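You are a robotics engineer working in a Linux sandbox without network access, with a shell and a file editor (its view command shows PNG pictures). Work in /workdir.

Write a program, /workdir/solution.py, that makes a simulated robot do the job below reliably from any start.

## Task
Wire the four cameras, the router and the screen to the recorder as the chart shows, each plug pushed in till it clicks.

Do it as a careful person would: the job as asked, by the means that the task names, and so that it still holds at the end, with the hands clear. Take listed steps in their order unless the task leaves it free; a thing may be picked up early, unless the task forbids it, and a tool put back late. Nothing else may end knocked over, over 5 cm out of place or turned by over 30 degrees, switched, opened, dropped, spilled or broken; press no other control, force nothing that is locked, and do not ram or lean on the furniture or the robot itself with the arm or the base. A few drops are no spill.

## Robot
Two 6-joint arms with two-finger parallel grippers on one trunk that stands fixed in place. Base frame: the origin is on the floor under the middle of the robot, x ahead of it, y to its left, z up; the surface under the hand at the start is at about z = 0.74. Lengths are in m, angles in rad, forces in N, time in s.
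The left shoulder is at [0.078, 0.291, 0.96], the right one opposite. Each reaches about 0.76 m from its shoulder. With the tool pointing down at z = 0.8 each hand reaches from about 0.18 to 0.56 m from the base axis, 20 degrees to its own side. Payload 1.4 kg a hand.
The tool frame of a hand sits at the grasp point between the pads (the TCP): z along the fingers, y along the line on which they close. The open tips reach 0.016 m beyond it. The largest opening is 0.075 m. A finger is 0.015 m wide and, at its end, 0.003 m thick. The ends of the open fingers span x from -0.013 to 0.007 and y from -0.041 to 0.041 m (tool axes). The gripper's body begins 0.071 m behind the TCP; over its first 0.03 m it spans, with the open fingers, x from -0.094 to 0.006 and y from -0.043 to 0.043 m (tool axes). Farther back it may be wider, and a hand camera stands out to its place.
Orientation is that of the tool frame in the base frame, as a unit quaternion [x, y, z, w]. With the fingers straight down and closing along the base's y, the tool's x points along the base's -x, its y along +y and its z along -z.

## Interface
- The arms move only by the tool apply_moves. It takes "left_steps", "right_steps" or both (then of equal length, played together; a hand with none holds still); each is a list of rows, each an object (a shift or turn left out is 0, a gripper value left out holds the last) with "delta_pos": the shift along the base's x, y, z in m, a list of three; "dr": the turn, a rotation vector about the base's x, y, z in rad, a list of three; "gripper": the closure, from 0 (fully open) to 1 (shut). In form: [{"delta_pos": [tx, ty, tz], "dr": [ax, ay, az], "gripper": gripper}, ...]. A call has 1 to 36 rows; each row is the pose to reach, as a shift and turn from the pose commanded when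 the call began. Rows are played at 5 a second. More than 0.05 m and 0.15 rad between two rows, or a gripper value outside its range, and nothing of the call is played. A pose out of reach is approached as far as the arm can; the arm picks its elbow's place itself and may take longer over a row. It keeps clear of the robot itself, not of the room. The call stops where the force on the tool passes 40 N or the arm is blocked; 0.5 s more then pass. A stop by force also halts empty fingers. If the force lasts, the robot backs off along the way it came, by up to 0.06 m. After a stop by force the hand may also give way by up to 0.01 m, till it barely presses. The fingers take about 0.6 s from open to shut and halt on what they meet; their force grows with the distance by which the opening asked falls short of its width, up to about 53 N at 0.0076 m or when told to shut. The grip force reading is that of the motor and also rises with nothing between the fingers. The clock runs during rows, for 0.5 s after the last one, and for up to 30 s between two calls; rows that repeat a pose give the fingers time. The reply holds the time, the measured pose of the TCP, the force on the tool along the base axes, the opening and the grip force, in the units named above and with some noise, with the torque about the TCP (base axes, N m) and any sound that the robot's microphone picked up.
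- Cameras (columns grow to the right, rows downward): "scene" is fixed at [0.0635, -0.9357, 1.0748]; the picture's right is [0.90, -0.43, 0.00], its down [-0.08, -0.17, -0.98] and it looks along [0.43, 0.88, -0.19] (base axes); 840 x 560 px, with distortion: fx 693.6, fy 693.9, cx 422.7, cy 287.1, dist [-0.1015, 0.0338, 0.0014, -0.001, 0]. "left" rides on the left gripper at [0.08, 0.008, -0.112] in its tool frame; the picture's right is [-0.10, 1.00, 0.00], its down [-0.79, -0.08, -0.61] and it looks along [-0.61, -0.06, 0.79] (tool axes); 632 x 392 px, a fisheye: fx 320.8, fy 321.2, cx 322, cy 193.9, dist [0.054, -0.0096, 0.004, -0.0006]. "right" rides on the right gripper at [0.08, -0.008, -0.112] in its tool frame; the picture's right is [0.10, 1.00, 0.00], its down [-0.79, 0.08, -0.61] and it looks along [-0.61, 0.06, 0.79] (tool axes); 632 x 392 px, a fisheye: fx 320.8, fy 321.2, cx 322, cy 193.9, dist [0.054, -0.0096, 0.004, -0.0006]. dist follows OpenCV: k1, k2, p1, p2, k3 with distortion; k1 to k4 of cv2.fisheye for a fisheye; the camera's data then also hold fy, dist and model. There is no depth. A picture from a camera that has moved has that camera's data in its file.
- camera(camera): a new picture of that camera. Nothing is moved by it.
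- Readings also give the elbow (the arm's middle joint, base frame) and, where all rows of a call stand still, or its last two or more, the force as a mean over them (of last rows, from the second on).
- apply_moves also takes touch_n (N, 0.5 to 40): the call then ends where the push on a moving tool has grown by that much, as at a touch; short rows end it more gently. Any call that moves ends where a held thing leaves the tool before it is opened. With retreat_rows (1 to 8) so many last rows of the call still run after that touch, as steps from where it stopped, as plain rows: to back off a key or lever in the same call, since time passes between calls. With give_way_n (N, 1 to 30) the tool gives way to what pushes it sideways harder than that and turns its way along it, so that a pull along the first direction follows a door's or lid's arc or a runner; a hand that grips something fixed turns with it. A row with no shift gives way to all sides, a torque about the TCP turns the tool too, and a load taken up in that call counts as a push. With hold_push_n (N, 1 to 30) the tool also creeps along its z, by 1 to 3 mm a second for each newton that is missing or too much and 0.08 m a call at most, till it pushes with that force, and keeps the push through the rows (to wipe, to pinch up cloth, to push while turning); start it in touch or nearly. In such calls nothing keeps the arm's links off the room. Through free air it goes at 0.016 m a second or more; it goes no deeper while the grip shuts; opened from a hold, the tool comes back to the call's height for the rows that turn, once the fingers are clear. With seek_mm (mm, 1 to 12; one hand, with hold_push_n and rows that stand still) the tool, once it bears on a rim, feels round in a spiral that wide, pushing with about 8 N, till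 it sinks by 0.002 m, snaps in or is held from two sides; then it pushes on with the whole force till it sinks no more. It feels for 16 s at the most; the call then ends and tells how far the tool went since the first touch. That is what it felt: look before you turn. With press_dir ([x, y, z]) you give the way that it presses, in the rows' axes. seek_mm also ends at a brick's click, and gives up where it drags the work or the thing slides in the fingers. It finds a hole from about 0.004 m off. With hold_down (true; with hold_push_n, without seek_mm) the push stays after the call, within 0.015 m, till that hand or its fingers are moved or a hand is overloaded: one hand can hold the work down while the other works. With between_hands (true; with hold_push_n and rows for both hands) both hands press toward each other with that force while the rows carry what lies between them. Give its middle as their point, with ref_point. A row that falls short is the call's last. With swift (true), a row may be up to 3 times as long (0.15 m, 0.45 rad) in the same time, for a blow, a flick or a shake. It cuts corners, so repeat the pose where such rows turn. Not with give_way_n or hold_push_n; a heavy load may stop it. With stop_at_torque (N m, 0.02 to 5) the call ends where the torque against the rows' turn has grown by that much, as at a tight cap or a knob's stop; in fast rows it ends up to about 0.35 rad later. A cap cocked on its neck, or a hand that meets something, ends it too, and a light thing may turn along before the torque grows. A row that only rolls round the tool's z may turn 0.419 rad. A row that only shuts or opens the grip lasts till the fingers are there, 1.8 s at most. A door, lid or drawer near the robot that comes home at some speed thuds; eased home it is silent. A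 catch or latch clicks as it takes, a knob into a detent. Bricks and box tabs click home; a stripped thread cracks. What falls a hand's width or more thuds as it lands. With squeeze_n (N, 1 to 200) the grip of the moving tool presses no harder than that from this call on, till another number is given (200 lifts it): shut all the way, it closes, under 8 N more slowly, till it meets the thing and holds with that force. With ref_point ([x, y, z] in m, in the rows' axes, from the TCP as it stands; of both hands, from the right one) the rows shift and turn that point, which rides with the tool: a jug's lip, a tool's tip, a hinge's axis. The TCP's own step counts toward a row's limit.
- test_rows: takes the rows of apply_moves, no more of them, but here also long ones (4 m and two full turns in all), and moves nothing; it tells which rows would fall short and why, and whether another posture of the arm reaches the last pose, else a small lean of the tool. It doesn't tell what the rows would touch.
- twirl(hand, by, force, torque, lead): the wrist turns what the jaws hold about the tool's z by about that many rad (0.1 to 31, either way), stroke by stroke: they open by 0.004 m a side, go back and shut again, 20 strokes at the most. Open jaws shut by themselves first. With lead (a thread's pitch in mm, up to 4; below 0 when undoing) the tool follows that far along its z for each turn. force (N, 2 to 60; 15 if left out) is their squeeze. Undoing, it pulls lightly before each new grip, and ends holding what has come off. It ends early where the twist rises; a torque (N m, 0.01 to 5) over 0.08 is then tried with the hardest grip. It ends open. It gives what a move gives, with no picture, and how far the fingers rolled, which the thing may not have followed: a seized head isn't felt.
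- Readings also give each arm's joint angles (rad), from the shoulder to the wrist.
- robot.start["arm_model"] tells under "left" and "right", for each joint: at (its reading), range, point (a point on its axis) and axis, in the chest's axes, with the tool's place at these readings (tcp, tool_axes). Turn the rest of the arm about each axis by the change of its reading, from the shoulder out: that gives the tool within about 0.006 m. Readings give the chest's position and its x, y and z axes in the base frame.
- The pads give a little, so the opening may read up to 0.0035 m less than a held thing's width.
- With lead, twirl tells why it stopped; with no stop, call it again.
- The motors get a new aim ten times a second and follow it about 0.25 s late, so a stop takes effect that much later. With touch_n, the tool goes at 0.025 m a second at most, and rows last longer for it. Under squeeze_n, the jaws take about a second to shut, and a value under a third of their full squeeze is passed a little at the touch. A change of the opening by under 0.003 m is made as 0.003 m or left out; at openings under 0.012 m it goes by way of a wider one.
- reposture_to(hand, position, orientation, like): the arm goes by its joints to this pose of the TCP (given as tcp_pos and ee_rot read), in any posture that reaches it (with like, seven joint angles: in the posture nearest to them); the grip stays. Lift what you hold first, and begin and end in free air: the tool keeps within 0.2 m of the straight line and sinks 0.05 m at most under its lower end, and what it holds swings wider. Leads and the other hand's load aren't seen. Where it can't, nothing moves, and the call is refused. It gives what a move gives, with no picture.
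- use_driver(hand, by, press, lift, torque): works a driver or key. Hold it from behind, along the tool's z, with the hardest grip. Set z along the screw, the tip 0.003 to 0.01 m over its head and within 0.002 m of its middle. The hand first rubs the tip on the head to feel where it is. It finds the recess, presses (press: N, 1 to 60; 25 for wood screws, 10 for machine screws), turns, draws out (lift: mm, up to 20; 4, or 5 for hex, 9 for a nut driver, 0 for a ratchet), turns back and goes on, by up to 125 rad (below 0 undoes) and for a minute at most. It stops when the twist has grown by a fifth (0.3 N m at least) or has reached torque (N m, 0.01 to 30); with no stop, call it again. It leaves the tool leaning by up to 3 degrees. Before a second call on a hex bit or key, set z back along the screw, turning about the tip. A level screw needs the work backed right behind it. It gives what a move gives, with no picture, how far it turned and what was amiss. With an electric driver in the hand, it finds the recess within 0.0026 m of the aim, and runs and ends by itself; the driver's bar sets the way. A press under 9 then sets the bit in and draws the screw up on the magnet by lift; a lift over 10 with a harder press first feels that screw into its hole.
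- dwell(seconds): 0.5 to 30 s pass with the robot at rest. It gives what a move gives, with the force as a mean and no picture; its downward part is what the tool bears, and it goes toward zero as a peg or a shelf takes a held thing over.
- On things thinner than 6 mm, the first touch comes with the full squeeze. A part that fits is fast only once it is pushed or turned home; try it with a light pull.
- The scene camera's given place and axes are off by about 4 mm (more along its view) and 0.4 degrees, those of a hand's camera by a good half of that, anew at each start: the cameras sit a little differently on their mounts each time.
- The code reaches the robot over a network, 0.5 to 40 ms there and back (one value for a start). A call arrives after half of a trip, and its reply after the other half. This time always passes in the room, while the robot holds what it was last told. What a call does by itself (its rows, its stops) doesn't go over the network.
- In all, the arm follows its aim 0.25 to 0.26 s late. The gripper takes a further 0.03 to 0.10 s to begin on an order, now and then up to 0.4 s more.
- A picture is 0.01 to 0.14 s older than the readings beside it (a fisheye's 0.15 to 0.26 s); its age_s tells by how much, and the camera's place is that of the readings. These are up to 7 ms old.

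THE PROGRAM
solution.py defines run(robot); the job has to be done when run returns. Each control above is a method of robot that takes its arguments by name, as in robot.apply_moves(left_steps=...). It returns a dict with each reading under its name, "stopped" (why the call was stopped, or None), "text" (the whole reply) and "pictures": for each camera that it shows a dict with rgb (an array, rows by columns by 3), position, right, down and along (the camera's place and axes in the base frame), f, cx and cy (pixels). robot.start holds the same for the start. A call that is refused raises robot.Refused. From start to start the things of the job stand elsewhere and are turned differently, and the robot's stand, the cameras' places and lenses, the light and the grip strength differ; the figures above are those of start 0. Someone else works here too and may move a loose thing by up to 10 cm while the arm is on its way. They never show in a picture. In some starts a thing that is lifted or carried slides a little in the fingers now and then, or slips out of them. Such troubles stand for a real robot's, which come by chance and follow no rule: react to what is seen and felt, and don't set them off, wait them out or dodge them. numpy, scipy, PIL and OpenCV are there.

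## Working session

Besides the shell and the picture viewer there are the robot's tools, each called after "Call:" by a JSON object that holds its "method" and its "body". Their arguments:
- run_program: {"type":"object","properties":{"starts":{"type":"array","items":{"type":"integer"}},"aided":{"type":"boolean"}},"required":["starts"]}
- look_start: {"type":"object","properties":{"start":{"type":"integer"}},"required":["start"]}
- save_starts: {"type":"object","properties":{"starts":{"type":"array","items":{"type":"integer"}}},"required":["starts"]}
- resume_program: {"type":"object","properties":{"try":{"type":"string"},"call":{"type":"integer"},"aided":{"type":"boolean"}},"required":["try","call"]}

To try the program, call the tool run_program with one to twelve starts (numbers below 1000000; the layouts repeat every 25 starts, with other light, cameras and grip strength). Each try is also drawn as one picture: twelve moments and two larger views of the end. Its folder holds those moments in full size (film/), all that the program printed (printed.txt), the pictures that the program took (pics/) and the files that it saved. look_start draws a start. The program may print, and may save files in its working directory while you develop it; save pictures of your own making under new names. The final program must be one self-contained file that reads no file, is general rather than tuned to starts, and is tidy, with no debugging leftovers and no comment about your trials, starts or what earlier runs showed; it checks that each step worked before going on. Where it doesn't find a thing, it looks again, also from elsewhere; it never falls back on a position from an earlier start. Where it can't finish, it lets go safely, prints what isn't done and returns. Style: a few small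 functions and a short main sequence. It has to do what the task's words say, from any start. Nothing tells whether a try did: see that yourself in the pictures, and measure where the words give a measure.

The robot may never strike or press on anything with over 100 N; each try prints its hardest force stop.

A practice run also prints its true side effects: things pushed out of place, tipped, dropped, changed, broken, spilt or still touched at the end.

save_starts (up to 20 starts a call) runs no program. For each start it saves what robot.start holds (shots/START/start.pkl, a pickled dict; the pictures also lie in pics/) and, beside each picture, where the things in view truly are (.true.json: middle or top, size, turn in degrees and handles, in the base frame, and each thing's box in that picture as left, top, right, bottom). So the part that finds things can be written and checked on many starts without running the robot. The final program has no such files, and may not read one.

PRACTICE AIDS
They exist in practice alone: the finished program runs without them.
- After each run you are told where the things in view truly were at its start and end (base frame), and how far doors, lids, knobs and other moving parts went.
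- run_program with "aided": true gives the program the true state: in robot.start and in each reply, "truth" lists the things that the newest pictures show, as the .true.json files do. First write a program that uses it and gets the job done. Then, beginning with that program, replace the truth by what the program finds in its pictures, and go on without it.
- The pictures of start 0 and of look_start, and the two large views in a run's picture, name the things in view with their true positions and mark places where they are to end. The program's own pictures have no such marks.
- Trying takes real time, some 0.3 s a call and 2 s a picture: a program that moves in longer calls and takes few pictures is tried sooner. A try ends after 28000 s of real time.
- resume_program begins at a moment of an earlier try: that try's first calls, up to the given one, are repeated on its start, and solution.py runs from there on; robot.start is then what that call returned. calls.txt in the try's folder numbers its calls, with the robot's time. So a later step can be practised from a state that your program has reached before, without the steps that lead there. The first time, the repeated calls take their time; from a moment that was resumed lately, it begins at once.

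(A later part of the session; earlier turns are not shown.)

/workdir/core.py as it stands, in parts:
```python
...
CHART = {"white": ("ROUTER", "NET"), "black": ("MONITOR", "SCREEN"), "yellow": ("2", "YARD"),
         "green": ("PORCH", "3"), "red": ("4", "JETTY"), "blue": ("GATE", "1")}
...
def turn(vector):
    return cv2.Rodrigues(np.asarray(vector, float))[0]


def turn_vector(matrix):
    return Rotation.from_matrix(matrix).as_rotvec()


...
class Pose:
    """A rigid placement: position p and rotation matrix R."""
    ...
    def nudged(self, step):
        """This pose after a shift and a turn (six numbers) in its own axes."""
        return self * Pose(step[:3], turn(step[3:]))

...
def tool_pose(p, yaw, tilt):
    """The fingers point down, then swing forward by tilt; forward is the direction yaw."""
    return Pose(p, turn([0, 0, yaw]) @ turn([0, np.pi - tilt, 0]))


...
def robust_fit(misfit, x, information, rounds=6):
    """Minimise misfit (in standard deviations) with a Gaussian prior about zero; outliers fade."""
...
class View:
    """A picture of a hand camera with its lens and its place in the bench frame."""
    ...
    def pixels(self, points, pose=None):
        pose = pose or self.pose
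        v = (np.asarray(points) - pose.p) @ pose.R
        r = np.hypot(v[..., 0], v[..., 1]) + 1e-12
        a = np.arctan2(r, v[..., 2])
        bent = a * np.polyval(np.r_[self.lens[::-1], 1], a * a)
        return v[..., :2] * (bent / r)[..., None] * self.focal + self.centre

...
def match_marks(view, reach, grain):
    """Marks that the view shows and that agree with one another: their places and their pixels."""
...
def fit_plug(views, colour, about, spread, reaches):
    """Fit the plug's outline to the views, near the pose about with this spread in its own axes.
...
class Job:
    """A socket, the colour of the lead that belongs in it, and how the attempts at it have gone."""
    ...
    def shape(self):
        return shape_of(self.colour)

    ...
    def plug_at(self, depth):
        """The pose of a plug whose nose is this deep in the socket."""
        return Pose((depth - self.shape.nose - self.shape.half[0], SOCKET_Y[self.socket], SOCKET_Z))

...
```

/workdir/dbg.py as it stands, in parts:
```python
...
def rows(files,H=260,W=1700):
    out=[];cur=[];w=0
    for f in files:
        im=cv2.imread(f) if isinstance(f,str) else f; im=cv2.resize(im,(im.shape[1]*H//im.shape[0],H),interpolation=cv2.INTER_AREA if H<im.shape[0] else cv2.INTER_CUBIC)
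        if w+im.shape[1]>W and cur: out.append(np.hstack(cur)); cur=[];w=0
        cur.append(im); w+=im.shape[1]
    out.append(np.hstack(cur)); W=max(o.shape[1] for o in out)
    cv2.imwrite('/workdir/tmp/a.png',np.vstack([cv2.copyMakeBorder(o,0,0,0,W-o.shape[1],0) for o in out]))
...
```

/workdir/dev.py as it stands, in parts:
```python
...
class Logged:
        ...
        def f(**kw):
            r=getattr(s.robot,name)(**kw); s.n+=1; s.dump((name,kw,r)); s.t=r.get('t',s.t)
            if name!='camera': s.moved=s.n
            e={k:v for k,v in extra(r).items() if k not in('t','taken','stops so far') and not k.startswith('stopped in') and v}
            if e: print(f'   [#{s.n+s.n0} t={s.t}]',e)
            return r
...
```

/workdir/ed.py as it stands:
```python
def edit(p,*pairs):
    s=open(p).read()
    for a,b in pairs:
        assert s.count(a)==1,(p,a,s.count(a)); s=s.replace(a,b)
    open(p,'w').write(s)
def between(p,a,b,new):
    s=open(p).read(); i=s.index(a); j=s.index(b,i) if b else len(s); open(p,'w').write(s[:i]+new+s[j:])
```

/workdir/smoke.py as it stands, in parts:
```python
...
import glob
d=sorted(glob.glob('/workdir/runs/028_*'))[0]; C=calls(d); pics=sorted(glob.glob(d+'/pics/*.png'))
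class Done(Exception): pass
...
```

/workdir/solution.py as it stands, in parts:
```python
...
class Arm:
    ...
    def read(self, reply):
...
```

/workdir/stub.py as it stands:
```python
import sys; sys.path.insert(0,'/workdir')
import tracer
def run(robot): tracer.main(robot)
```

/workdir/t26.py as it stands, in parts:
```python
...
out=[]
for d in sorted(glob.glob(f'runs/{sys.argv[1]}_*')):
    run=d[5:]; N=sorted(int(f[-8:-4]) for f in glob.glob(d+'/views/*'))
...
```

Call:
{"method": "run_program", "body": {"starts": [125,126,128,129,130,131,132,134,137,139,142,144]}}

```text
start 125: the program ran to its end; ended at 935 s after 648 calls; force stops 0; side effects: none; picture: runs/033_start125/film.png
truly, at the start (base frame, m): blue lead middle [0.384, 0.187, 0.744]; blue plug middle [0.29, 0.068, 0.746], turned 152.0 degrees; blue plug middle [0.319, 0.052, 0.747], turned 147.0 degrees; yellow lead middle [0.401, -0.243, 0.743]; yellow plug middle [0.384, -0.092, 0.746], turned 0.0 degrees; yellow plug middle [0.424, -0.094, 0.746], turned -2.0 degrees; green lead middle [0.215, -0.191, 0.73]; green plug middle [0.288, -0.061, 0.747], turned -37.0 degrees; green plug middle [0.319, -0.085, 0.746], turned -38.0 degrees; red lead middle [0.4, 0.15, 0.745]; red plug middle [0.375, 0.003, 0.746], turned 179.0 degrees; red plug middle [0.414, -0.002, 0.746], turned 179.0 degrees; white lead middle [0.503, 0.187, 0.744]; white plug middle [0.455, 0.048, 0.746], turned 163.0 degrees; white plug middle [0.493, 0.036, 0.746], turned 163.0 degrees; black lead middle [0.462, -0.288, 0.744]
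truly, at the end (base frame, m): blue lead middle [0.417, 0.173, 0.763]; blue plug middle [0.536, 0.029, 0.784], turned -90.0 degrees; blue plug middle [0.537, 0.25, 0.785], turned -90.0 degrees; yellow lead middle [0.424, 0.139, 0.767]; yellow plug middle [0.536, 0.324, 0.785], turned -89.0 degrees; yellow plug middle [0.536, -0.018, 0.785], turned -89.0 degrees; green lead middle [0.426, -0.246, 0.763]; green plug middle [0.536, -0.064, 0.785], turned -89.0 degrees; green plug middle [0.536, -0.425, 0.785], turned -91.0 degrees; red lead middle [0.454, -0.16, 0.77]; red plug middle [0.536, -0.35, 0.785], turned -91.0 degrees; red plug middle [0.536, -0.109, 0.785], turned -90.0 degrees; white lead middle [0.401, 0.159, 0.764]; white plug middle [0.536, 0.076, 0.785], turned -92.0 degrees; white plug middle [0.536, 0.162, 0.785], turned -91.0 degrees; black lead middle [0.392, -0.202, 0.755]

start 126: the program ran to its end; ended at 1060 s after 694 calls; force stops 0; side effects: none; picture: runs/033_start126/film.png
truly, at the start (base frame, m): blue lead middle [0.255, 0.177, 0.743]; blue plug middle [0.262, 0.026, 0.746], turned -170.0 degrees; blue plug middle [0.301, 0.033, 0.746], turned -170.0 degrees; yellow lead middle [0.291, -0.381, 0.743]; yellow plug middle [0.328, -0.235, 0.746], turned -20.0 degrees; yellow plug middle [0.345, -0.244, 0.746], turned -13.0 degrees; green lead middle [0.378, -0.262, 0.748]; green plug middle [0.292, -0.142, 0.746], turned 28.0 degrees; green plug middle [0.327, -0.122, 0.746], turned 30.0 degrees; red lead middle [0.34, 0.11, 0.743]; red plug middle [0.325, -0.04, 0.746], turned -178.0 degrees; red plug middle [0.365, -0.039, 0.746], turned -178.0 degrees; white lead middle [0.446, 0.135, 0.743]; white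 plug middle [0.429, -0.01, 0.746], turned 172.0 degrees; white plug middle [0.468, -0.016, 0.746], turned 172.0 degrees; black lead middle [0.399, -0.277, 0.743]
truly, at the end (base frame, m): blue lead middle [0.348, 0.088, 0.766]; blue plug middle [0.486, -0.021, 0.785], turned -90.0 degrees; blue plug middle [0.486, 0.2, 0.785], turned -90.0 degrees; yellow lead middle [0.412, 0.106, 0.775]; yellow plug middle [0.486, -0.067, 0.785], turned -91.0 degrees; yellow plug middle [0.486, 0.274, 0.785], turned 91.0 degrees; green lead middle [0.406, -0.282, 0.772]; green plug middle [0.486, -0.475, 0.785], turned -92.0 degrees; green plug middle [0.486, -0.114, 0.785], turned -89.0 degrees; red lead middle [0.35, -0.276, 0.764]; red plug middle [0.486, -0.4, 0.785], turned -90.0 degrees; red plug middle [0.486, -0.159, 0.785], turned -90.0 degrees; white lead middle [0.352, 0.071, 0.756]; white plug middle [0.486, 0.026, 0.785], turned -92.0 degrees; white plug middle [0.486, 0.112, 0.785], turned -90.0 degrees; black lead middle [0.353, -0.256, 0.757]
yellow lead to 2: the fingers did not close on the lead alone
yellow lead to YARD: a cord holds the plug back

start 128: the program ran to its end; ended at 927 s after 648 calls; force stops 0; side effects: none; picture: runs/033_start128/film.png
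truly, at the start (base frame, m): blue lead middle [0.34, 0.044, 0.743]; blue plug middle [0.285, -0.097, 0.746], turned 166.0 degrees; blue plug middle [0.324, -0.106, 0.746], turned 166.0 degrees; yellow lead middle [0.404, -0.393, 0.743]; yellow plug middle [0.384, -0.244, 0.746], turned 0.0 degrees; yellow plug middle [0.424, -0.244, 0.746], turned 0.0 degrees; green lead middle [0.305, -0.455, 0.743]; green plug middle [0.296, -0.305, 0.746], turned -4.0 degrees; green plug middle [0.336, -0.307, 0.746], turned -4.0 degrees; red lead middle [0.408, 0.02, 0.744]; red plug middle [0.369, -0.125, 0.746], turned 173.0 degrees; red plug middle [0.409, -0.132, 0.746], turned 174.0 degrees; white lead middle [0.457, 0.052, 0.744]; white plug middle [0.484, -0.094, 0.746], turned -165.0 degrees; white plug middle [0.514, -0.089, 0.746], turned -165.0 degrees; black lead middle [0.5, -0.462, 0.743]
truly, at the end (base frame, m): blue lead middle [0.444, -0.008, 0.763]; blue plug middle [0.536, -0.121, 0.785], turned -89.0 degrees; blue plug middle [0.536, 0.099, 0.785], turned -88.0 degrees; yellow lead middle [0.448, 0.013, 0.767]; yellow plug middle [0.536, 0.175, 0.785], turned -89.0 degrees; yellow plug middle [0.536, -0.166, 0.785], turned -92.0 degrees; green lead middle [0.426, -0.397, 0.767]; green plug middle [0.536, -0.214, 0.785], turned -88.0 degrees; green plug middle [0.536, -0.574, 0.785], turned -91.0 degrees; red lead middle [0.464, -0.329, 0.778]; red plug middle [0.536, -0.499, 0.785], turned -92.0 degrees; red plug middle [0.536, -0.259, 0.785], turned -89.0 degrees; white lead middle [0.457, -0.12, 0.765]; white plug middle [0.536, -0.076, 0.785], turned -88.0 degrees; white plug middle [0.536, 0.012, 0.785], turned -90.0 degrees; black lead middle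 [0.397, -0.382, 0.758]
blue lead to GATE: the fingers did not close on the lead alone

start 129: the program ran to its end; ended at 943 s after 642 calls; force stops 0; side effects: none; picture: runs/033_start129/film.png
truly, at the start (base frame, m): blue lead middle [0.346, 0.153, 0.744]; blue plug middle [0.254, 0.035, 0.746], turned 155.0 degrees; blue plug middle [0.281, 0.017, 0.747], turned 147.0 degrees; yellow lead middle [0.371, -0.301, 0.743]; yellow plug middle [0.331, -0.157, 0.746], turned 7.0 degrees; yellow plug middle [0.373, -0.149, 0.746], turned 3.0 degrees; green lead middle [0.3, -0.29, 0.743]; green plug middle [0.245, -0.147, 0.746], turned 19.0 degrees; green plug middle [0.282, -0.144, 0.746], turned 14.0 degrees; red lead middle [0.356, 0.112, 0.745]; red plug middle [0.334, -0.036, 0.746], turned -180.0 degrees; red plug middle [0.374, -0.039, 0.746], turned 178.0 degrees; white lead middle [0.461, 0.129, 0.744]; white plug middle [0.423, -0.011, 0.746], turned 163.0 degrees; white plug middle [0.461, -0.023, 0.746], turned 163.0 degrees; black lead middle [0.446, -0.371, 0.743]
truly, at the end (base frame, m): blue lead middle [0.416, 0.026, 0.776]; blue plug middle [0.486, -0.021, 0.785], turned 89.0 degrees; blue plug middle [0.486, 0.199, 0.785], turned -89.0 degrees; yellow lead middle [0.372, 0.102, 0.762]; yellow plug middle [0.486, 0.275, 0.785], turned -89.0 degrees; yellow plug middle [0.486, -0.067, 0.785], turned -91.0 degrees; green lead middle [0.377, -0.294, 0.761]; green plug middle [0.486, -0.113, 0.785], turned -90.0 degrees; green plug middle [0.486, -0.475, 0.785], turned -92.0 degrees; red lead middle [0.403, -0.209, 0.773]; red plug middle [0.486, -0.4, 0.785], turned -92.0 degrees; red plug middle [0.486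, -0.158, 0.785], turned -92.0 degrees; white lead middle [0.342, 0.071, 0.756]; white plug middle [0.486, 0.025, 0.785], turned -90.0 degrees; white plug middle [0.486, 0.111, 0.785], turned -89.0 degrees; black lead middle [0.342, -0.256, 0.756]
red lead to 4: the fingers did not close on the lead alone

start 130: the program ran to its end; ended at 1125 s after 752 calls; force stops 0; side effects: none; picture: runs/033_start130/film.png
truly, at the start (base frame, m): blue lead middle [0.355, 0.103, 0.743]; blue plug middle [0.273, -0.024, 0.746], turned 155.0 degrees; blue plug middle [0.309, -0.041, 0.746], turned 155.0 degrees; yellow lead middle [0.404, -0.293, 0.743]; yellow plug middle [0.384, -0.144, 0.746], turned 0.0 degrees; yellow plug middle [0.424, -0.144, 0.746], turned 0.0 degrees; green lead middle [0.347, -0.366, 0.743]; green plug middle [0.288, -0.227, 0.746], turned 16.0 degrees; green plug middle [0.326, -0.216, 0.746], turned 16.0 degrees; red lead middle [0.496, 0.203, 0.743]; red plug middle [0.477, 0.053, 0.746], turned -180.0 degrees; red plug middle [0.517, 0.054, 0.746], turned -180.0 degrees; white lead middle [0.512, 0.109, 0.745]; white plug middle [0.467, -0.027, 0.746], turned 157.0 degrees; white plug middle [0.504, -0.043, 0.746], turned 157.0 degrees; black lead middle [0.488, -0.324, 0.743]
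truly, at the end (base frame, m): blue lead middle [0.4, 0.09, 0.759]; blue plug middle [0.536, -0.021, 0.785], turned -90.0 degrees; blue plug middle [0.536, 0.199, 0.785], turned -89.0 degrees; yellow lead middle [0.422, 0.101, 0.758]; yellow plug middle [0.536, 0.274, 0.785], turned -88.0 degrees; yellow plug middle [0.536, -0.067, 0.785], turned -91.0 degrees; green lead middle [0.426, -0.294, 0.76]; green plug middle [0.535, -0.114, 0.785], turned -87.0 degrees; green plug middle [0.536, -0.475, 0.785], turned -91.0 degrees; red lead middle [0.45, -0.223, 0.769]; red plug middle [0.536, -0.4, 0.785], turned 89.0 degrees; red plug middle [0.536, -0.16, 0.785], turned -89.0 degrees; white lead middle [0.462, -0.032, 0.771]; white plug middle [0.536, 0.024, 0.785], turned -89.0 degrees; white plug middle [0.536, 0.111, 0.785], turned -88.0 degrees; black lead middle [0.398, -0.284, 0.757]

start 131: the program ran to its end; ended at 838 s after 585 calls; force stops 0; side effects: none; picture: runs/033_start131/film.png
truly, at the start (base frame, m): blue lead middle [0.287, 0.057, 0.743]; blue plug middle [0.293, -0.094, 0.746], turned -170.0 degrees; blue plug middle [0.333, -0.087, 0.746], turned -170.0 degrees; yellow lead middle [0.404, -0.393, 0.743]; yellow plug middle [0.384, -0.244, 0.746], turned 0.0 degrees; yellow plug middle [0.424, -0.244, 0.746], turned 0.0 degrees; green lead middle [0.288, -0.384, 0.743]; green plug middle [0.272, -0.234, 0.746], turned -2.0 degrees; green plug middle [0.312, -0.235, 0.746], turned -2.0 degrees; red lead middle [0.377, -0.017, 0.743]; red plug middle [0.338, -0.162, 0.746], turned 172.0 degrees; red plug middle [0.378, -0.168, 0.746], turned 172.0 degrees; white lead middle [0.492, 0.022, 0.743]; white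 plug middle [0.445, -0.117, 0.746], turned 160.0 degrees; white plug middle [0.483, -0.131, 0.746], turned 160.0 degrees; black lead middle [0.504, -0.398, 0.743]
truly, at the end (base frame, m): blue lead middle [0.398, -0.009, 0.763]; blue plug middle [0.536, -0.121, 0.785], turned -90.0 degrees; blue plug middle [0.536, 0.099, 0.785], turned -89.0 degrees; yellow lead middle [0.424, 0.0, 0.762]; yellow plug middle [0.536, 0.174, 0.785], turned -89.0 degrees; yellow plug middle [0.536, -0.167, 0.785], turned -91.0 degrees; green lead middle [0.426, -0.394, 0.763]; green plug middle [0.536, -0.213, 0.785], turned -89.0 degrees; green plug middle [0.536, -0.575, 0.785], turned -91.0 degrees; red lead middle [0.401, -0.375, 0.761]; red plug middle [0.536, -0.5, 0.784], turned -90.0 degrees; red plug middle [0.536, -0.259, 0.785], turned -89.0 degrees; white lead middle [0.392, -0.038, 0.758]; white plug middle [0.536, -0.075, 0.785], turned -91.0 degrees; white plug middle [0.536, 0.011, 0.785], turned -88.0 degrees; black lead middle [0.396, -0.327, 0.757]

start 132: the program ran to its end; ended at 1396 s after 952 calls; force stops 0; side effects: none; picture: runs/033_start132/film.png
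truly, at the start (base frame, m): blue lead middle [0.332, 0.253, 0.744]; blue plug middle [0.327, 0.102, 0.746], turned -174.0 degrees; blue plug middle [0.367, 0.106, 0.746], turned -175.0 degrees; yellow lead middle [0.393, -0.218, 0.743]; yellow plug middle [0.385, -0.067, 0.746], turned 0.0 degrees; yellow plug middle [0.425, -0.072, 0.746], turned -5.0 degrees; green lead middle [0.319, -0.292, 0.743]; green plug middle [0.283, -0.145, 0.746], turned 6.0 degrees; green plug middle [0.323, -0.141, 0.746], turned 6.0 degrees; red lead middle [0.363, 0.154, 0.743]; red plug middle [0.349, 0.004, 0.746], turned -178.0 degrees; red plug middle [0.389, 0.005, 0.746], turned -178.0 degrees; white lead middle [0.48, 0.171, 0.743]; white plug middle [0.462, 0.021, 0.746], turned -179.0 degrees; white plug middle [0.502, 0.022, 0.746], turned -179.0 degrees; black lead middle [0.465, -0.246, 0.743]
truly, at the end (base frame, m): blue lead middle [0.452, 0.117, 0.793]; blue plug middle [0.536, 0.029, 0.785], turned 91.0 degrees; blue plug middle [0.536, 0.249, 0.785], turned -89.0 degrees; yellow lead middle [0.42, 0.154, 0.764]; yellow plug middle [0.536, 0.324, 0.785], turned -88.0 degrees; yellow plug middle [0.536, -0.017, 0.785], turned -91.0 degrees; green lead middle [0.427, -0.243, 0.762]; green plug middle [0.536, -0.063, 0.785], turned -90.0 degrees; green plug middle [0.536, -0.424, 0.785], turned -92.0 degrees; red lead middle [0.409, -0.2, 0.759]; red plug middle [0.536, -0.35, 0.785], turned -90.0 degrees; red plug middle [0.536, -0.108, 0.785], turned -91.0 degrees; white lead middle [0.391, 0.122, 0.757]; white plug middle [0.536, 0.075, 0.785], turned -91.0 degrees; white plug middle [0.536, 0.162, 0.785], turned -90.0 degrees; black lead middle [0.404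, -0.227, 0.757]
black lead to SCREEN: the fingers did not close on the lead alone

start 134: the program ran to its end; ended at 956 s after 653 calls; force stops 0; side effects: none; picture: runs/033_start134/film.png
truly, at the start (base frame, m): blue lead middle [0.356, 0.192, 0.743]; blue plug middle [0.304, 0.05, 0.746], turned 167.0 degrees; blue plug middle [0.343, 0.042, 0.746], turned 167.0 degrees; yellow lead middle [0.4, -0.244, 0.743]; yellow plug middle [0.384, -0.093, 0.746], turned 1.0 degrees; yellow plug middle [0.424, -0.097, 0.746], turned -2.0 degrees; green lead middle [0.279, -0.3, 0.743]; green plug middle [0.306, -0.151, 0.746], turned -18.0 degrees; green plug middle [0.344, -0.164, 0.746], turned -18.0 degrees; red lead middle [0.417, 0.163, 0.743]; red plug middle [0.384, 0.016, 0.746], turned 175.0 degrees; red plug middle [0.424, 0.012, 0.746], turned 175.0 degrees; white lead middle [0.503, 0.137, 0.743]; white plug middle [0.472, -0.006, 0.746], turned 166.0 degrees; white plug middle [0.511, -0.015, 0.746], turned 166.0 degrees; black lead middle [0.467, -0.244, 0.743]
truly, at the end (base frame, m): blue lead middle [0.399, 0.14, 0.762]; blue plug middle [0.536, 0.029, 0.785], turned -90.0 degrees; blue plug middle [0.536, 0.249, 0.785], turned -89.0 degrees; yellow lead middle [0.422, 0.152, 0.762]; yellow plug middle [0.537, 0.324, 0.785], turned -90.0 degrees; yellow plug middle [0.536, -0.017, 0.785], turned -91.0 degrees; green lead middle [0.427, -0.246, 0.763]; green plug middle [0.536, -0.064, 0.785], turned -89.0 degrees; green plug middle [0.536, -0.425, 0.785], turned -91.0 degrees; red lead middle [0.406, -0.21, 0.761]; red plug middle [0.536, -0.35, 0.785], turned -91.0 degrees; red plug middle [0.536, -0.109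, 0.785], turned -90.0 degrees; white lead middle [0.394, 0.105, 0.758]; white plug middle [0.536, 0.075, 0.785], turned -90.0 degrees; white plug middle [0.536, 0.162, 0.785], turned -90.0 degrees; black lead middle [0.392, -0.208, 0.756]

start 137: the program ran to its end; ended at 1420 s after 935 calls; force stops 0; side effects: none; picture: runs/033_start137/film.png
truly, at the start (base frame, m): blue lead middle [0.366, 0.29, 0.744]; blue plug middle [0.27, 0.171, 0.746], turned 147.0 degrees; blue plug middle [0.301, 0.157, 0.746], turned 149.0 degrees; yellow lead middle [0.354, -0.193, 0.743]; yellow plug middle [0.334, -0.044, 0.746], turned 0.0 degrees; yellow plug middle [0.374, -0.044, 0.746], turned 0.0 degrees; green lead middle [0.221, -0.25, 0.743]; green plug middle [0.239, -0.101, 0.746], turned -14.0 degrees; green plug middle [0.278, -0.11, 0.746], turned -14.0 degrees; red lead middle [0.407, 0.186, 0.745]; red plug middle [0.326, 0.063, 0.746], turned 161.0 degrees; red plug middle [0.373, 0.034, 0.746], turned 161.0 degrees; white lead middle [0.431, 0.222, 0.745]; white plug middle [0.417, 0.073, 0.747], turned -173.0 degrees; white plug middle [0.459, 0.072, 0.746], turned 180.0 degrees; black lead middle [0.438, -0.168, 0.743]
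truly, at the end (base frame, m): blue lead middle [0.42, 0.168, 0.778]; blue plug middle [0.486, 0.079, 0.785], turned 91.0 degrees; yellow lead middle [0.385, 0.223, 0.76]; yellow plug middle [0.486, 0.034, 0.785], turned -92.0 degrees; green lead middle [0.4, -0.193, 0.762]; green plug middle [0.486, -0.374, 0.785], turned -92.0 degrees; green plug middle [0.486, -0.014, 0.785], turned -88.0 degrees; red lead middle [0.42, -0.102, 0.773]; red plug middle [0.486, -0.299, 0.785], turned -92.0 degrees; red plug middle [0.486, -0.059, 0.785], turned -90.0 degrees; white lead middle [0.375, 0.102, 0.759]; white plug middle [0.486, 0.124, 0.785], turned -88.0 degrees; white plug middle [0.486, 0.212, 0.785], turned -90.0 degrees; black lead middle [0.356, -0.156, 0.758]; black plug middle [0.484, -0.105, 0.784], turned -89.0 degrees; black plug middle [0.484, -0.198, 0.785], turned -90.0 degrees
green lead to PORCH: a cord holds the plug back
black lead to MONITOR: no plug stands in the socket

start 139: the program ran to its end; ended at 1087 s after 740 calls; force stops 0; side effects: none; picture: runs/033_start139/film.png
truly, at the start (base frame, m): blue lead middle [0.3, 0.118, 0.743]; blue plug middle [0.304, -0.033, 0.746], turned -171.0 degrees; blue plug middle [0.344, -0.027, 0.746], turned -171.0 degrees; yellow lead middle [0.404, -0.293, 0.743]; yellow plug middle [0.384, -0.144, 0.746], turned 0.0 degrees; yellow plug middle [0.424, -0.144, 0.746], turned 0.0 degrees; green lead middle [0.239, -0.28, 0.741]; green plug middle [0.266, -0.131, 0.746], turned -18.0 degrees; green plug middle [0.304, -0.144, 0.746], turned -18.0 degrees; red lead middle [0.416, 0.14, 0.744]; red plug middle [0.383, -0.011, 0.746], turned 174.0 degrees; red plug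 middle [0.423, -0.007, 0.746], turned -179.0 degrees; white lead middle [0.471, 0.198, 0.744]; white plug middle [0.468, 0.047, 0.746], turned -176.0 degrees; white plug middle [0.507, 0.052, 0.746], turned -172.0 degrees; black lead middle [0.485, -0.338, 0.743]
truly, at the end (base frame, m): blue lead middle [0.398, 0.091, 0.763]; blue plug middle [0.536, -0.021, 0.785], turned -89.0 degrees; blue plug middle [0.536, 0.199, 0.785], turned -89.0 degrees; yellow lead middle [0.426, 0.08, 0.766]; yellow plug middle [0.536, 0.274, 0.785], turned -88.0 degrees; yellow plug middle [0.536, -0.066, 0.785], turned -92.0 degrees; green lead middle [0.425, -0.295, 0.764]; green plug middle [0.535, -0.114, 0.785], turned -88.0 degrees; green plug middle [0.536, -0.475, 0.785], turned -91.0 degrees; red lead middle [0.403, -0.274, 0.763]; red plug middle [0.536, -0.159, 0.785], turned 90.0 degrees; red plug middle [0.536, -0.4, 0.785], turned 90.0 degrees; white lead middle [0.4, 0.11, 0.758]; white plug middle [0.536, 0.025, 0.785], turned -91.0 degrees; white plug middle [0.536, 0.112, 0.785], turned -92.0 degrees; black lead middle [0.391, -0.242, 0.757]
red lead to 4: the fingers did not close on the lead alone
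red lead to 4: a cord holds the plug back
red lead to 4: the fingers did not close on the lead alone

start 142: the program ran to its end; ended at 1544 s after 996 calls; force stops 1, the hardest at 40 N; side effects: none; picture: runs/033_start142/film.png
truly, at the start (base frame, m): blue lead middle [0.326, 0.127, 0.744]; blue plug middle [0.264, -0.018, 0.746], turned 156.0 degrees; blue plug middle [0.289, -0.01, 0.746], turned 156.0 degrees; yellow lead middle [0.354, -0.325, 0.743]; yellow plug middle [0.334, -0.176, 0.746], turned 0.0 degrees; yellow plug middle [0.374, -0.176, 0.746], turned 0.0 degrees; green lead middle [0.276, -0.332, 0.743]; green plug middle [0.255, -0.183, 0.746], turned 0.0 degrees; green plug middle [0.295, -0.183, 0.746], turned 0.0 degrees; red lead middle [0.355, 0.143, 0.745]; red plug middle [0.346, -0.009, 0.746], turned 177.0 degrees; red plug middle [0.38, -0.002, 0.746], turned 179.0 degrees; white lead middle [0.44, 0.135, 0.743]; white plug middle [0.424, -0.011, 0.746], turned 174.0 degrees; white plug middle [0.464, -0.015, 0.746], turned 174.0 degrees; black lead middle [0.447, -0.355, 0.743]
truly, at the end (base frame, m): blue lead middle [0.426, 0.038, 0.775]; blue plug middle [0.487, 0.2, 0.785], turned -90.0 degrees; blue plug middle [0.486, -0.021, 0.785], turned 91.0 degrees; yellow lead middle [0.377, 0.095, 0.76]; yellow plug middle [0.486, 0.274, 0.785], turned -88.0 degrees; yellow plug middle [0.486, -0.067, 0.785], turned -90.0 degrees; green lead middle [0.376, -0.294, 0.76]; green plug middle [0.486, -0.114, 0.785], turned -89.0 degrees; green plug middle [0.485, -0.474, 0.785], turned -92.0 degrees; red lead middle [0.436, -0.19, 0.783]; red plug middle [0.486, -0.399, 0.785], turned -92.0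 degrees; red plug middle [0.486, -0.159, 0.785], turned -92.0 degrees; white lead middle [0.389, 0.016, 0.762]; white plug middle [0.486, 0.024, 0.785], turned -88.0 degrees; white plug middle [0.486, 0.112, 0.785], turned -91.0 degrees; black lead middle [0.418, -0.151, 0.776]
blue lead to GATE: a cord holds the plug back
blue lead to GATE: a cord holds the plug back
blue lead to GATE: a cord holds the plug back
blue lead to GATE: a cord holds the plug back

start 144: the program ran to its end; ended at 1271 s after 842 calls; force stops 0; side effects: none; picture: runs/033_start144/film.png
truly, at the start (base frame, m): blue lead middle [0.329, 0.113, 0.743]; blue plug middle [0.311, -0.036, 0.746], turned 179.0 degrees; blue plug middle [0.342, -0.037, 0.746], turned -178.0 degrees; yellow lead middle [0.417, -0.422, 0.743]; yellow plug middle [0.375, -0.277, 0.746], turned 9.0 degrees; yellow plug middle [0.415, -0.271, 0.746], turned 9.0 degrees; green lead middle [0.294, -0.31, 0.743]; green plug middle [0.312, -0.161, 0.746], turned -15.0 degrees; green plug middle [0.35, -0.171, 0.746], turned -15.0 degrees; red lead middle [0.385, 0.124, 0.744]; red plug middle [0.395, -0.028, 0.746], turned -168.0 degrees; red plug middle [0.433, -0.018, 0.746], turned -166.0 degrees; white lead middle [0.482, 0.112, 0.743]; white plug middle [0.479, -0.039, 0.746], turned -174.0 degrees; white plug middle [0.519, -0.034, 0.746], turned -174.0 degrees; black lead middle [0.47, -0.317, 0.743]
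truly, at the end (base frame, m): blue lead middle [0.398, 0.039, 0.762]; blue plug middle [0.536, -0.071, 0.785], turned -90.0 degrees; blue plug middle [0.536, 0.149, 0.785], turned -89.0 degrees; yellow lead middle [0.47, -0.001, 0.773]; yellow plug middle [0.536, 0.224, 0.785], turned -88.0 degrees; yellow plug middle [0.536, -0.117, 0.785], turned -91.0 degrees; green lead middle [0.45, -0.346, 0.764]; green plug middle [0.536, -0.525, 0.785], turned -91.0 degrees; green plug middle [0.536, -0.164, 0.785], turned -88.0 degrees; red lead middle [0.457, -0.286, 0.77]; red plug middle [0.536, -0.21, 0.785], turned -89.0 degrees; red plug middle [0.536, -0.449, 0.785], turned 88.0 degrees; white lead middle [0.455, -0.076, 0.769]; white plug middle [0.536, -0.025, 0.785], turned -89.0 degrees; white plug middle [0.536, 0.061, 0.785], turned -88.0 degrees; black lead middle [0.437, -0.249, 0.763]
yellow lead to 2: the fingers did not close on the lead alone
red lead to 4: a cord holds the plug back
```

```bash
cd /workdir; ls runs/033_start142 runs/033_start142/film; ls runs/033_start142/pics | tail -6; ls runs/033_start142/pics | wc -l; tail -5 runs/033_start142/calls.txt | cut -c1-300; grep -n -i "stop\|force" runs/033_start142/calls.txt | cut -c1-300 | head; cat runs/033_start142/pics/$(ls runs/033_start142/pics | grep json | tail -1) | head -c 900
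```

```text
runs/033_start142:
calls.txt
film
film.png
pics
printed.txt
solution.py

runs/033_start142/film:
00_0s.png
01_58s.png
02_94s.png
03_159s.png
04_250s.png
05_351s.png
06_541s.png
07_707s.png
08_875s.png
09_1078s.png
10_1259s.png
11_1544s.png
994_right.json
994_right.png
996_right.json
996_right.png
998_right.json
998_right.png
594
992 1538.8 s apply_moves
993 1538.9 s camera
994 1540.9 s apply_moves
995 1540.9 s camera
996 1543.9 s apply_moves
{"position": [0.2439, -0.4891, 0.9303], "right": [-0.0483, 0.9988, -0.0136], "down": [0.3697, 0.0305, 0.9286], "along": [0.9279, 0.0399, -0.3707], "f": 320.8, "cx": 322.0, "cy": 193.9, "fy": 321.2, "dist": [0.054, -0.0096, 0.004, -0.0006], "model": "fisheye", "age_s": 0.254}
```

View /workdir/runs/033_start142/film.png

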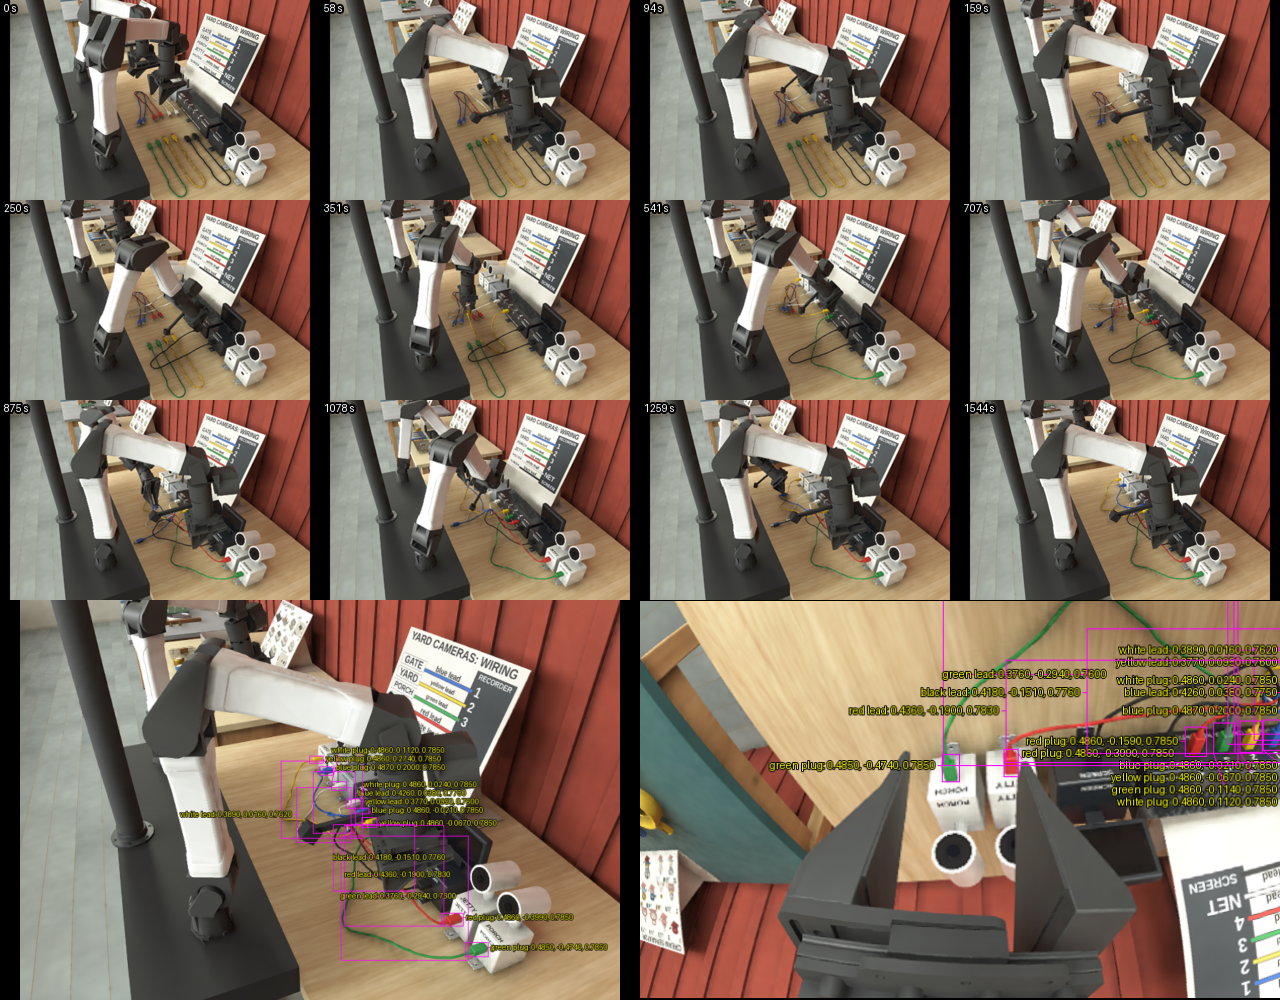

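```bash
cd /workdir && cat dev.py | head -60; cat dbg.py | head -20; cat > seat.py <<'EOF'
# seat.py run: standoff (mm) of every plug from the last 8 hand pictures; montage of the black plugs
from dev import *
from dbg import rows
import glob,json
from PIL import Image
def mount(side):
    s=1 if side=='left' else -1
    R=np.array([[-.1*s,1,0],[-.79,-.08*s,-.61],[-.61,-.06*s,.79]]).T
    return Pose((.08,.008*s,-.112),turn(turn_vector(R)))
def placed(f,tool):
    p=json.load(open(f[:-4]+'.json')); p['rgb']=np.array(Image.open(f).convert('RGB')); m=mount(f.split('_')[-1][:-4])
    v=View(p,tool*m,m,.075); E=v.pose; step=np.zeros(6); prior=np.diag(np.array([.008]*3+[.03]*3)**-2.)
    for reach,grain,noise in (((19,19),1,1),((10,10),.5,.5),((2,2),.25,.15)):
        P,px=match_marks(v,reach,grain)
        if len(P)<2: return v
        step,_=robust_fit(lambda s:(v.pixels(P,E.nudged(s))-px).ravel()/noise,step,prior); v.pose=E.nudged(step)
    v.marks=P; return v
ims=[]
for d in sorted(glob.glob(f'runs/{sys.argv[1]}_*')):
    F=sorted(glob.glob(d+'/pics/*.png'),key=lambda f:int(os.path.basename(f).split('_')[0]))[-8:]
    V=[placed(f,tool_pose((-.13,y,.13),0,.5)) for f,y in zip(F,(.39,.28,.17,.06,-.06,-.17,-.28,-.39))]
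    out=[]
    for c in CHART:
        for so in CHART[c]:
            j=Job(c,so); home=j.plug_at(j.shape.nose); near=[v for v in V if len(v.marks)>3 and abs(v.pose.p[1]-home.p[1])<.2]
            if not near: out.append(so+' ?'); continue
            p,fo=fit_plug(near,c,home,(.003,.0005,.0005,.02,.02,.02),(3,2,2)); out.append(f'{so[:3]} {1000*(home.p[0]-p.p[0]):.1f}'+(f'({fo:.2f})' if fo<.4 else ''))
    print(d[-3:],' '.join(out))
    v=V[5]; c=v.pixels(np.array([-.015,-.16,.045])).astype(int); im=np.pad(v.rgb,((200,200),(200,200),(0,0)))[c[1]+130:c[1]+270,c[0]+60:c[0]+340][::-1,::-1,::-1]
    im=cv2.resize((255*(im/255.)**.6).astype(np.uint8),None,fx=1.5,fy=1.5,interpolation=cv2.INTER_CUBIC); cv2.putText(im,d[-3:],(3,16),0,.6,(0,255,0),2); ims.append(im)
rows(ims,210)
EOF
python3 seat.py 033
```

```text
import sys,pickle,time,os
import numpy as np,cv2
import core
from core import *
np.set_printoptions(precision=1,suppress=True,linewidth=200)
def show(P): return f"{P.p*1000} ypr{np.degrees(Rotation.from_matrix(P.R).as_euler('ZYX'))}"
def overlay(view,items,scale=1,box=None):
    im=view.rgb[:,:,::-1]; o=np.zeros(2)
    if box is not None:
        c=view.pixels(box[0]); w,h=box[1]; o=np.clip(np.round(c-(w/2,h/2)),0,(632-w,392-h)).astype(int); im=im[o[1]:o[1]+h,o[0]:o[0]+w]
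    im=cv2.resize(im,None,fx=scale,fy=scale,interpolation=cv2.INTER_CUBIC); txt=[]
    for col,P,t in items:
        pts,_,_=outline(shape_of(col),P.inverse()(view.pose.p))
        for p in (view.pixels(P(pts))-o+.5)*scale-.5: cv2.circle(im,tuple(np.round(p).astype(int)),0 if scale<3 else 1,(255,0,255),-1)
        p=(view.pixels(P([.014+shape_of(col).nose,0,0]))-o+.5)*scale-.5; cv2.circle(im,tuple(np.round(p).astype(int)),2,(255,255,0),-1); txt.append((p,t))
    im=im[::-1,::-1].copy()
    for p,t in txt: cv2.putText(im,t,(int(im.shape[1]-p[0]),int(im.shape[0]-p[1])),0,.4,(255,0,0))
    return im
def tile(ims,cols,f='/workdir/tmp/a.png'):
    ims=list(ims)
    while len(ims)%cols: ims.append(ims[0]*0)
    cv2.imwrite(f,np.vstack([np.hstack(ims[i:i+cols]) for i in range(0,len(ims),cols)]))
def extra(r): return {k:v for k,v in r.items() if not k.startswith(('left','right','chest','text','pictures','truth'))}
class Logged:
    """Development wrapper: records every call and reply."""
    def __init__(s,robot):
        s.robot=robot; s.start=robot.start; s.Refused=robot.Refused; s.n=0; s.t=0; s.moved=0; s.n0=0
        s.f=open('calls.pkl','wb'); s.dump(('start',{},robot.start))
    def dump(s,c):
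        r=dict(c[2]); r['pictures']={k:{**p,'rgb':None} for k,p in r.get('pictures',{}).items()}
        pickle.dump((c[0],c[1],r),s.f); s.f.flush()
    def __getattr__(s,name):
        def f(**kw):
            r=getattr(s.robot,name)(**kw); s.n+=1; s.dump((name,kw,r)); s.t=r.get('t',s.t)
            if name!='camera': s.moved=s.n
            e={k:v for k,v in extra(r).items() if k not in('t','taken','stops so far') and not k.startswith('stopped in') and v}
            if e: print(f'   [#{s.n+s.n0} t={s.t}]',e)
            return r
        return f
def calls(d):
    out=[]
    with open(d+'/calls.pkl','rb') as f:
        while True:
            try: out.append(pickle.load(f))
            except EOFError: return out
def load_view(run,n):
    d=pickle.load(open(f'/workdir/runs/{run}/views/{n:04d}.pkl','rb'))
    v=View(dict(rgb=cv2.imdecode(d['png'],1),f=d['focal'][0],fy=d['focal'][1],cx=d['centre'][0],cy=d['centre'][1],dist=d['lens']),Pose(*d['pose']),Pose(*d['mount']),d['opening']); v.marks=d['marks']; v.side=d['side']
    return v
import sys,glob,cv2,numpy as np
# dbg.py run first last [pattern] [height]
def rows(files,H=260,W=1700):
    out=[];cur=[];w=0
    for f in files:
        im=cv2.imread(f) if isinstance(f,str) else f; im=cv2.resize(im,(im.shape[1]*H//im.shape[0],H),interpolation=cv2.INTER_AREA if H<im.shape[0] else cv2.INTER_CUBIC)
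        if w+im.shape[1]>W and cur: out.append(np.hstack(cur)); cur=[];w=0
        cur.append(im); w+=im.shape[1]
    out.append(np.hstack(cur)); W=max(o.shape[1] for o in out)
    cv2.imwrite('/workdir/tmp/a.png',np.vstack([cv2.copyMakeBorder(o,0,0,0,W-o.shape[1],0) for o in out]))
if __name__=='__main__':
    a=sys.argv; pat=a[4] if len(a)>4 else ''
    fs=[f for f in sorted(glob.glob(f'/workdir/runs/{a[1]}/dbg/*')) if int(a[2])<=int(f.split('/')[-1][:4])<=int(a[3]) and any(p in f.split('/')[-1] for p in pat.split(','))]
    print(len(fs)); rows(fs[:40],int(a[5]) if len(a)>5 else 260)
125 ROU 0.0(0.00) NET 0.3 MON -0.4(0.10) SCR 0.5(0.15) 2 0.1 YAR -0.6 POR -2.3 3 0.0 4 -0.0 JET -0.9 GAT -0.5 1 0.2
126 ROU 0.0(0.00) NET 0.3 MON 0.0(0.00) SCR 1.6(0.05) 2 0.0 YAR 0.4 POR -2.2 3 -0.2 4 -0.1 JET -0.1 GAT -0.4 1 0.4
128 ROU 0.4(0.08) NET 0.2 MON 0.0(0.00) SCR 2.5(0.04) 2 -0.0 YAR -0.0 POR -0.3 3 -0.2 4 -0.3 JET 0.0 GAT -0.2 1 0.3
129 ROU 0.0(0.00) NET 0.1 MON 0.0(0.00) SCR 2.3(0.05) 2 0.1 YAR -0.1 POR -0.8 3 -0.2 4 0.5 JET -0.2 GAT -0.4 1 0.2
130 ROU 0.0(0.00) NET 0.3 MON 0.2(0.04) SCR 2.3(0.06) 2 0.4 YAR -0.0 POR -1.4 3 1.0 4 -0.1 JET -0.3 GAT -0.6 1 0.2
131 ROUTER ? NET 0.6 MON 0.0(0.00) SCR 2.2(0.05) 2 0.3 YARD ? POR -0.8 3 0.2 4 -0.1 JET -0.4 GATE ? 1 0.8
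132 ROU 0.0(0.00) NET 0.1 MON 0.0(0.00) SCR 1.7(0.04) 2 -0.0 YAR 0.2 POR -0.6 3 0.0 4 -0.2 JET -0.1 GAT -0.2 1 0.7
134 ROU 0.0(0.00) NET -0.0 MON 0.0(0.00) SCR 2.4(0.02) 2 0.1 YAR 0.0 POR -1.6 3 -0.2 4 -0.1 JET -0.3 GAT -0.1 1 -0.0
137 ROUTER ? NET ? MONITOR ? SCREEN ? 2 ? YARD ? PORCH ? 3 ? 4 ? JETTY ? GATE ? 1 ?
139 ROU 0.0(0.00) NET 0.1 MON 0.0(0.00) SCR 2.1(0.04) 2 0.2 YAR 1.1 POR -1.6 3 0.9 4 -0.3 JET -0.5 GAT 0.3 1 0.2
142 ROU 0.0(0.00) NET 0.4 MON -2.2(0.11) SCR 0.4(0.15) 2 0.3 YAR 0.4 POR -0.8 3 0.1 4 0.5 JET -1.0 GAT -0.3 1 -0.0
144 ROUTER ? NET ? MONITOR ? SCREEN ? 2 ? YARD ? PORCH ? 3 ? 4 ? JETTY ? GATE ? 1 ?
```

View /workdir/tmp/a.png

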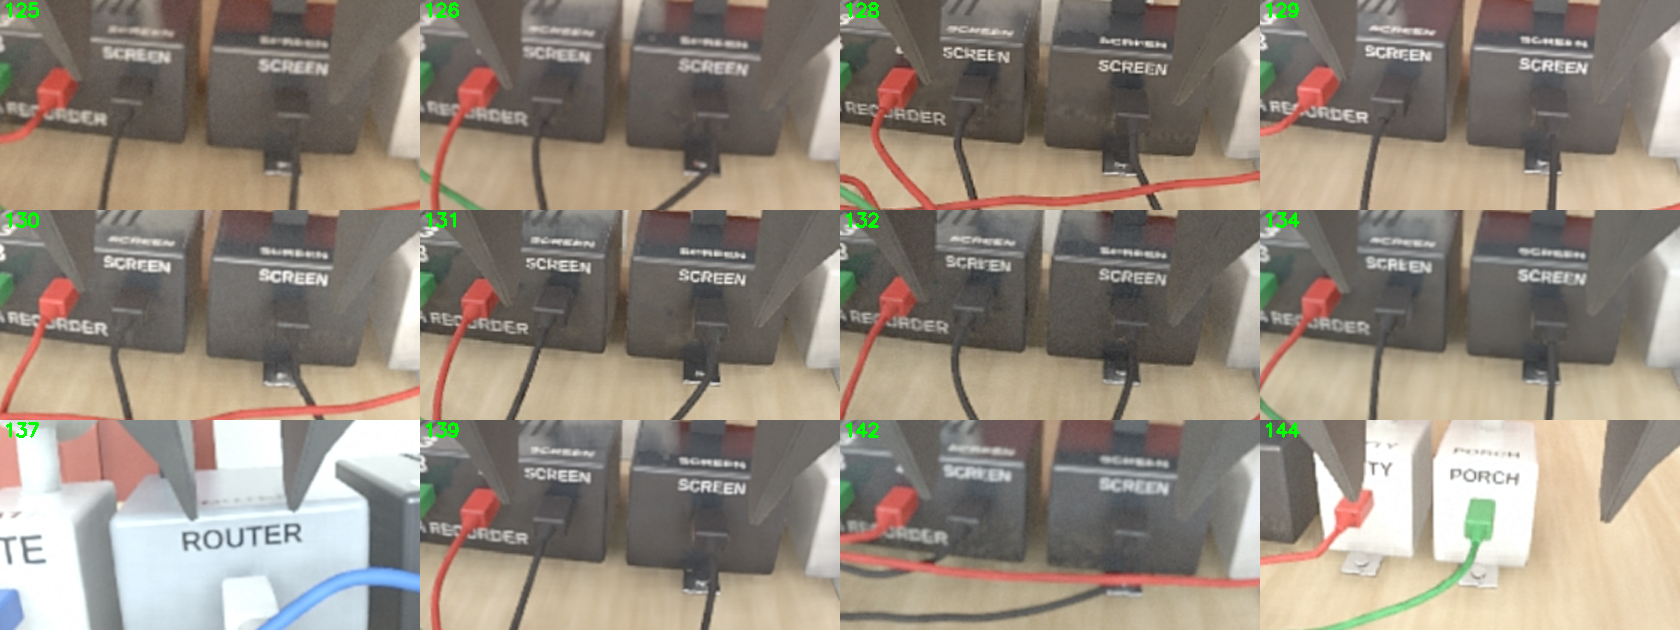

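```bash
cd /workdir && cat > tmp/e1.py <<'EOF'
from ed import *
edit('seat.py',("""split('_')[0]))[-8:]
""","""split('_')[0]))
    Y=np.array([json.load(open(f[:-4]+'.json'))['position'][1] for f in F])
    k=max([k for k in range(len(F)-7) if all(abs(np.diff(Y[k:k+8])+.11)<.04)] or [len(F)-8]); F=F[k:k+8]
"""),("for d in sorted(glob.glob(f'runs/{sys.argv[1]}_*')):","for d in sorted(d for a in sys.argv[2:] or [''] for d in glob.glob(f'runs/{sys.argv[1]}_*{a}')):"))
EOF
python3 -c "exec(open('tmp/e1.py').read())"; python3 seat.py 033 137 144; cp stub.py solution.py; cat tmp/limit; echo 2100 > tmp/limit; python3 smoke.py
```

```text
137 ROU 0.0(0.00) NET 0.5 MON -0.2 SCR 1.7 2 0.2 YAR -0.3 POR -1.5 3 0.1 4 0.2 JET -0.5 GAT -1.0 1 0.2
144 ROU 0.0(0.00) NET 0.1 MON 0.0(0.00) SCR 2.2(0.09) 2 0.6 YAR 0.4 POR -1.3 3 -0.4 4 0.0 JET -0.1 GAT 0.1 1 -0.0
1800smoke ok
```

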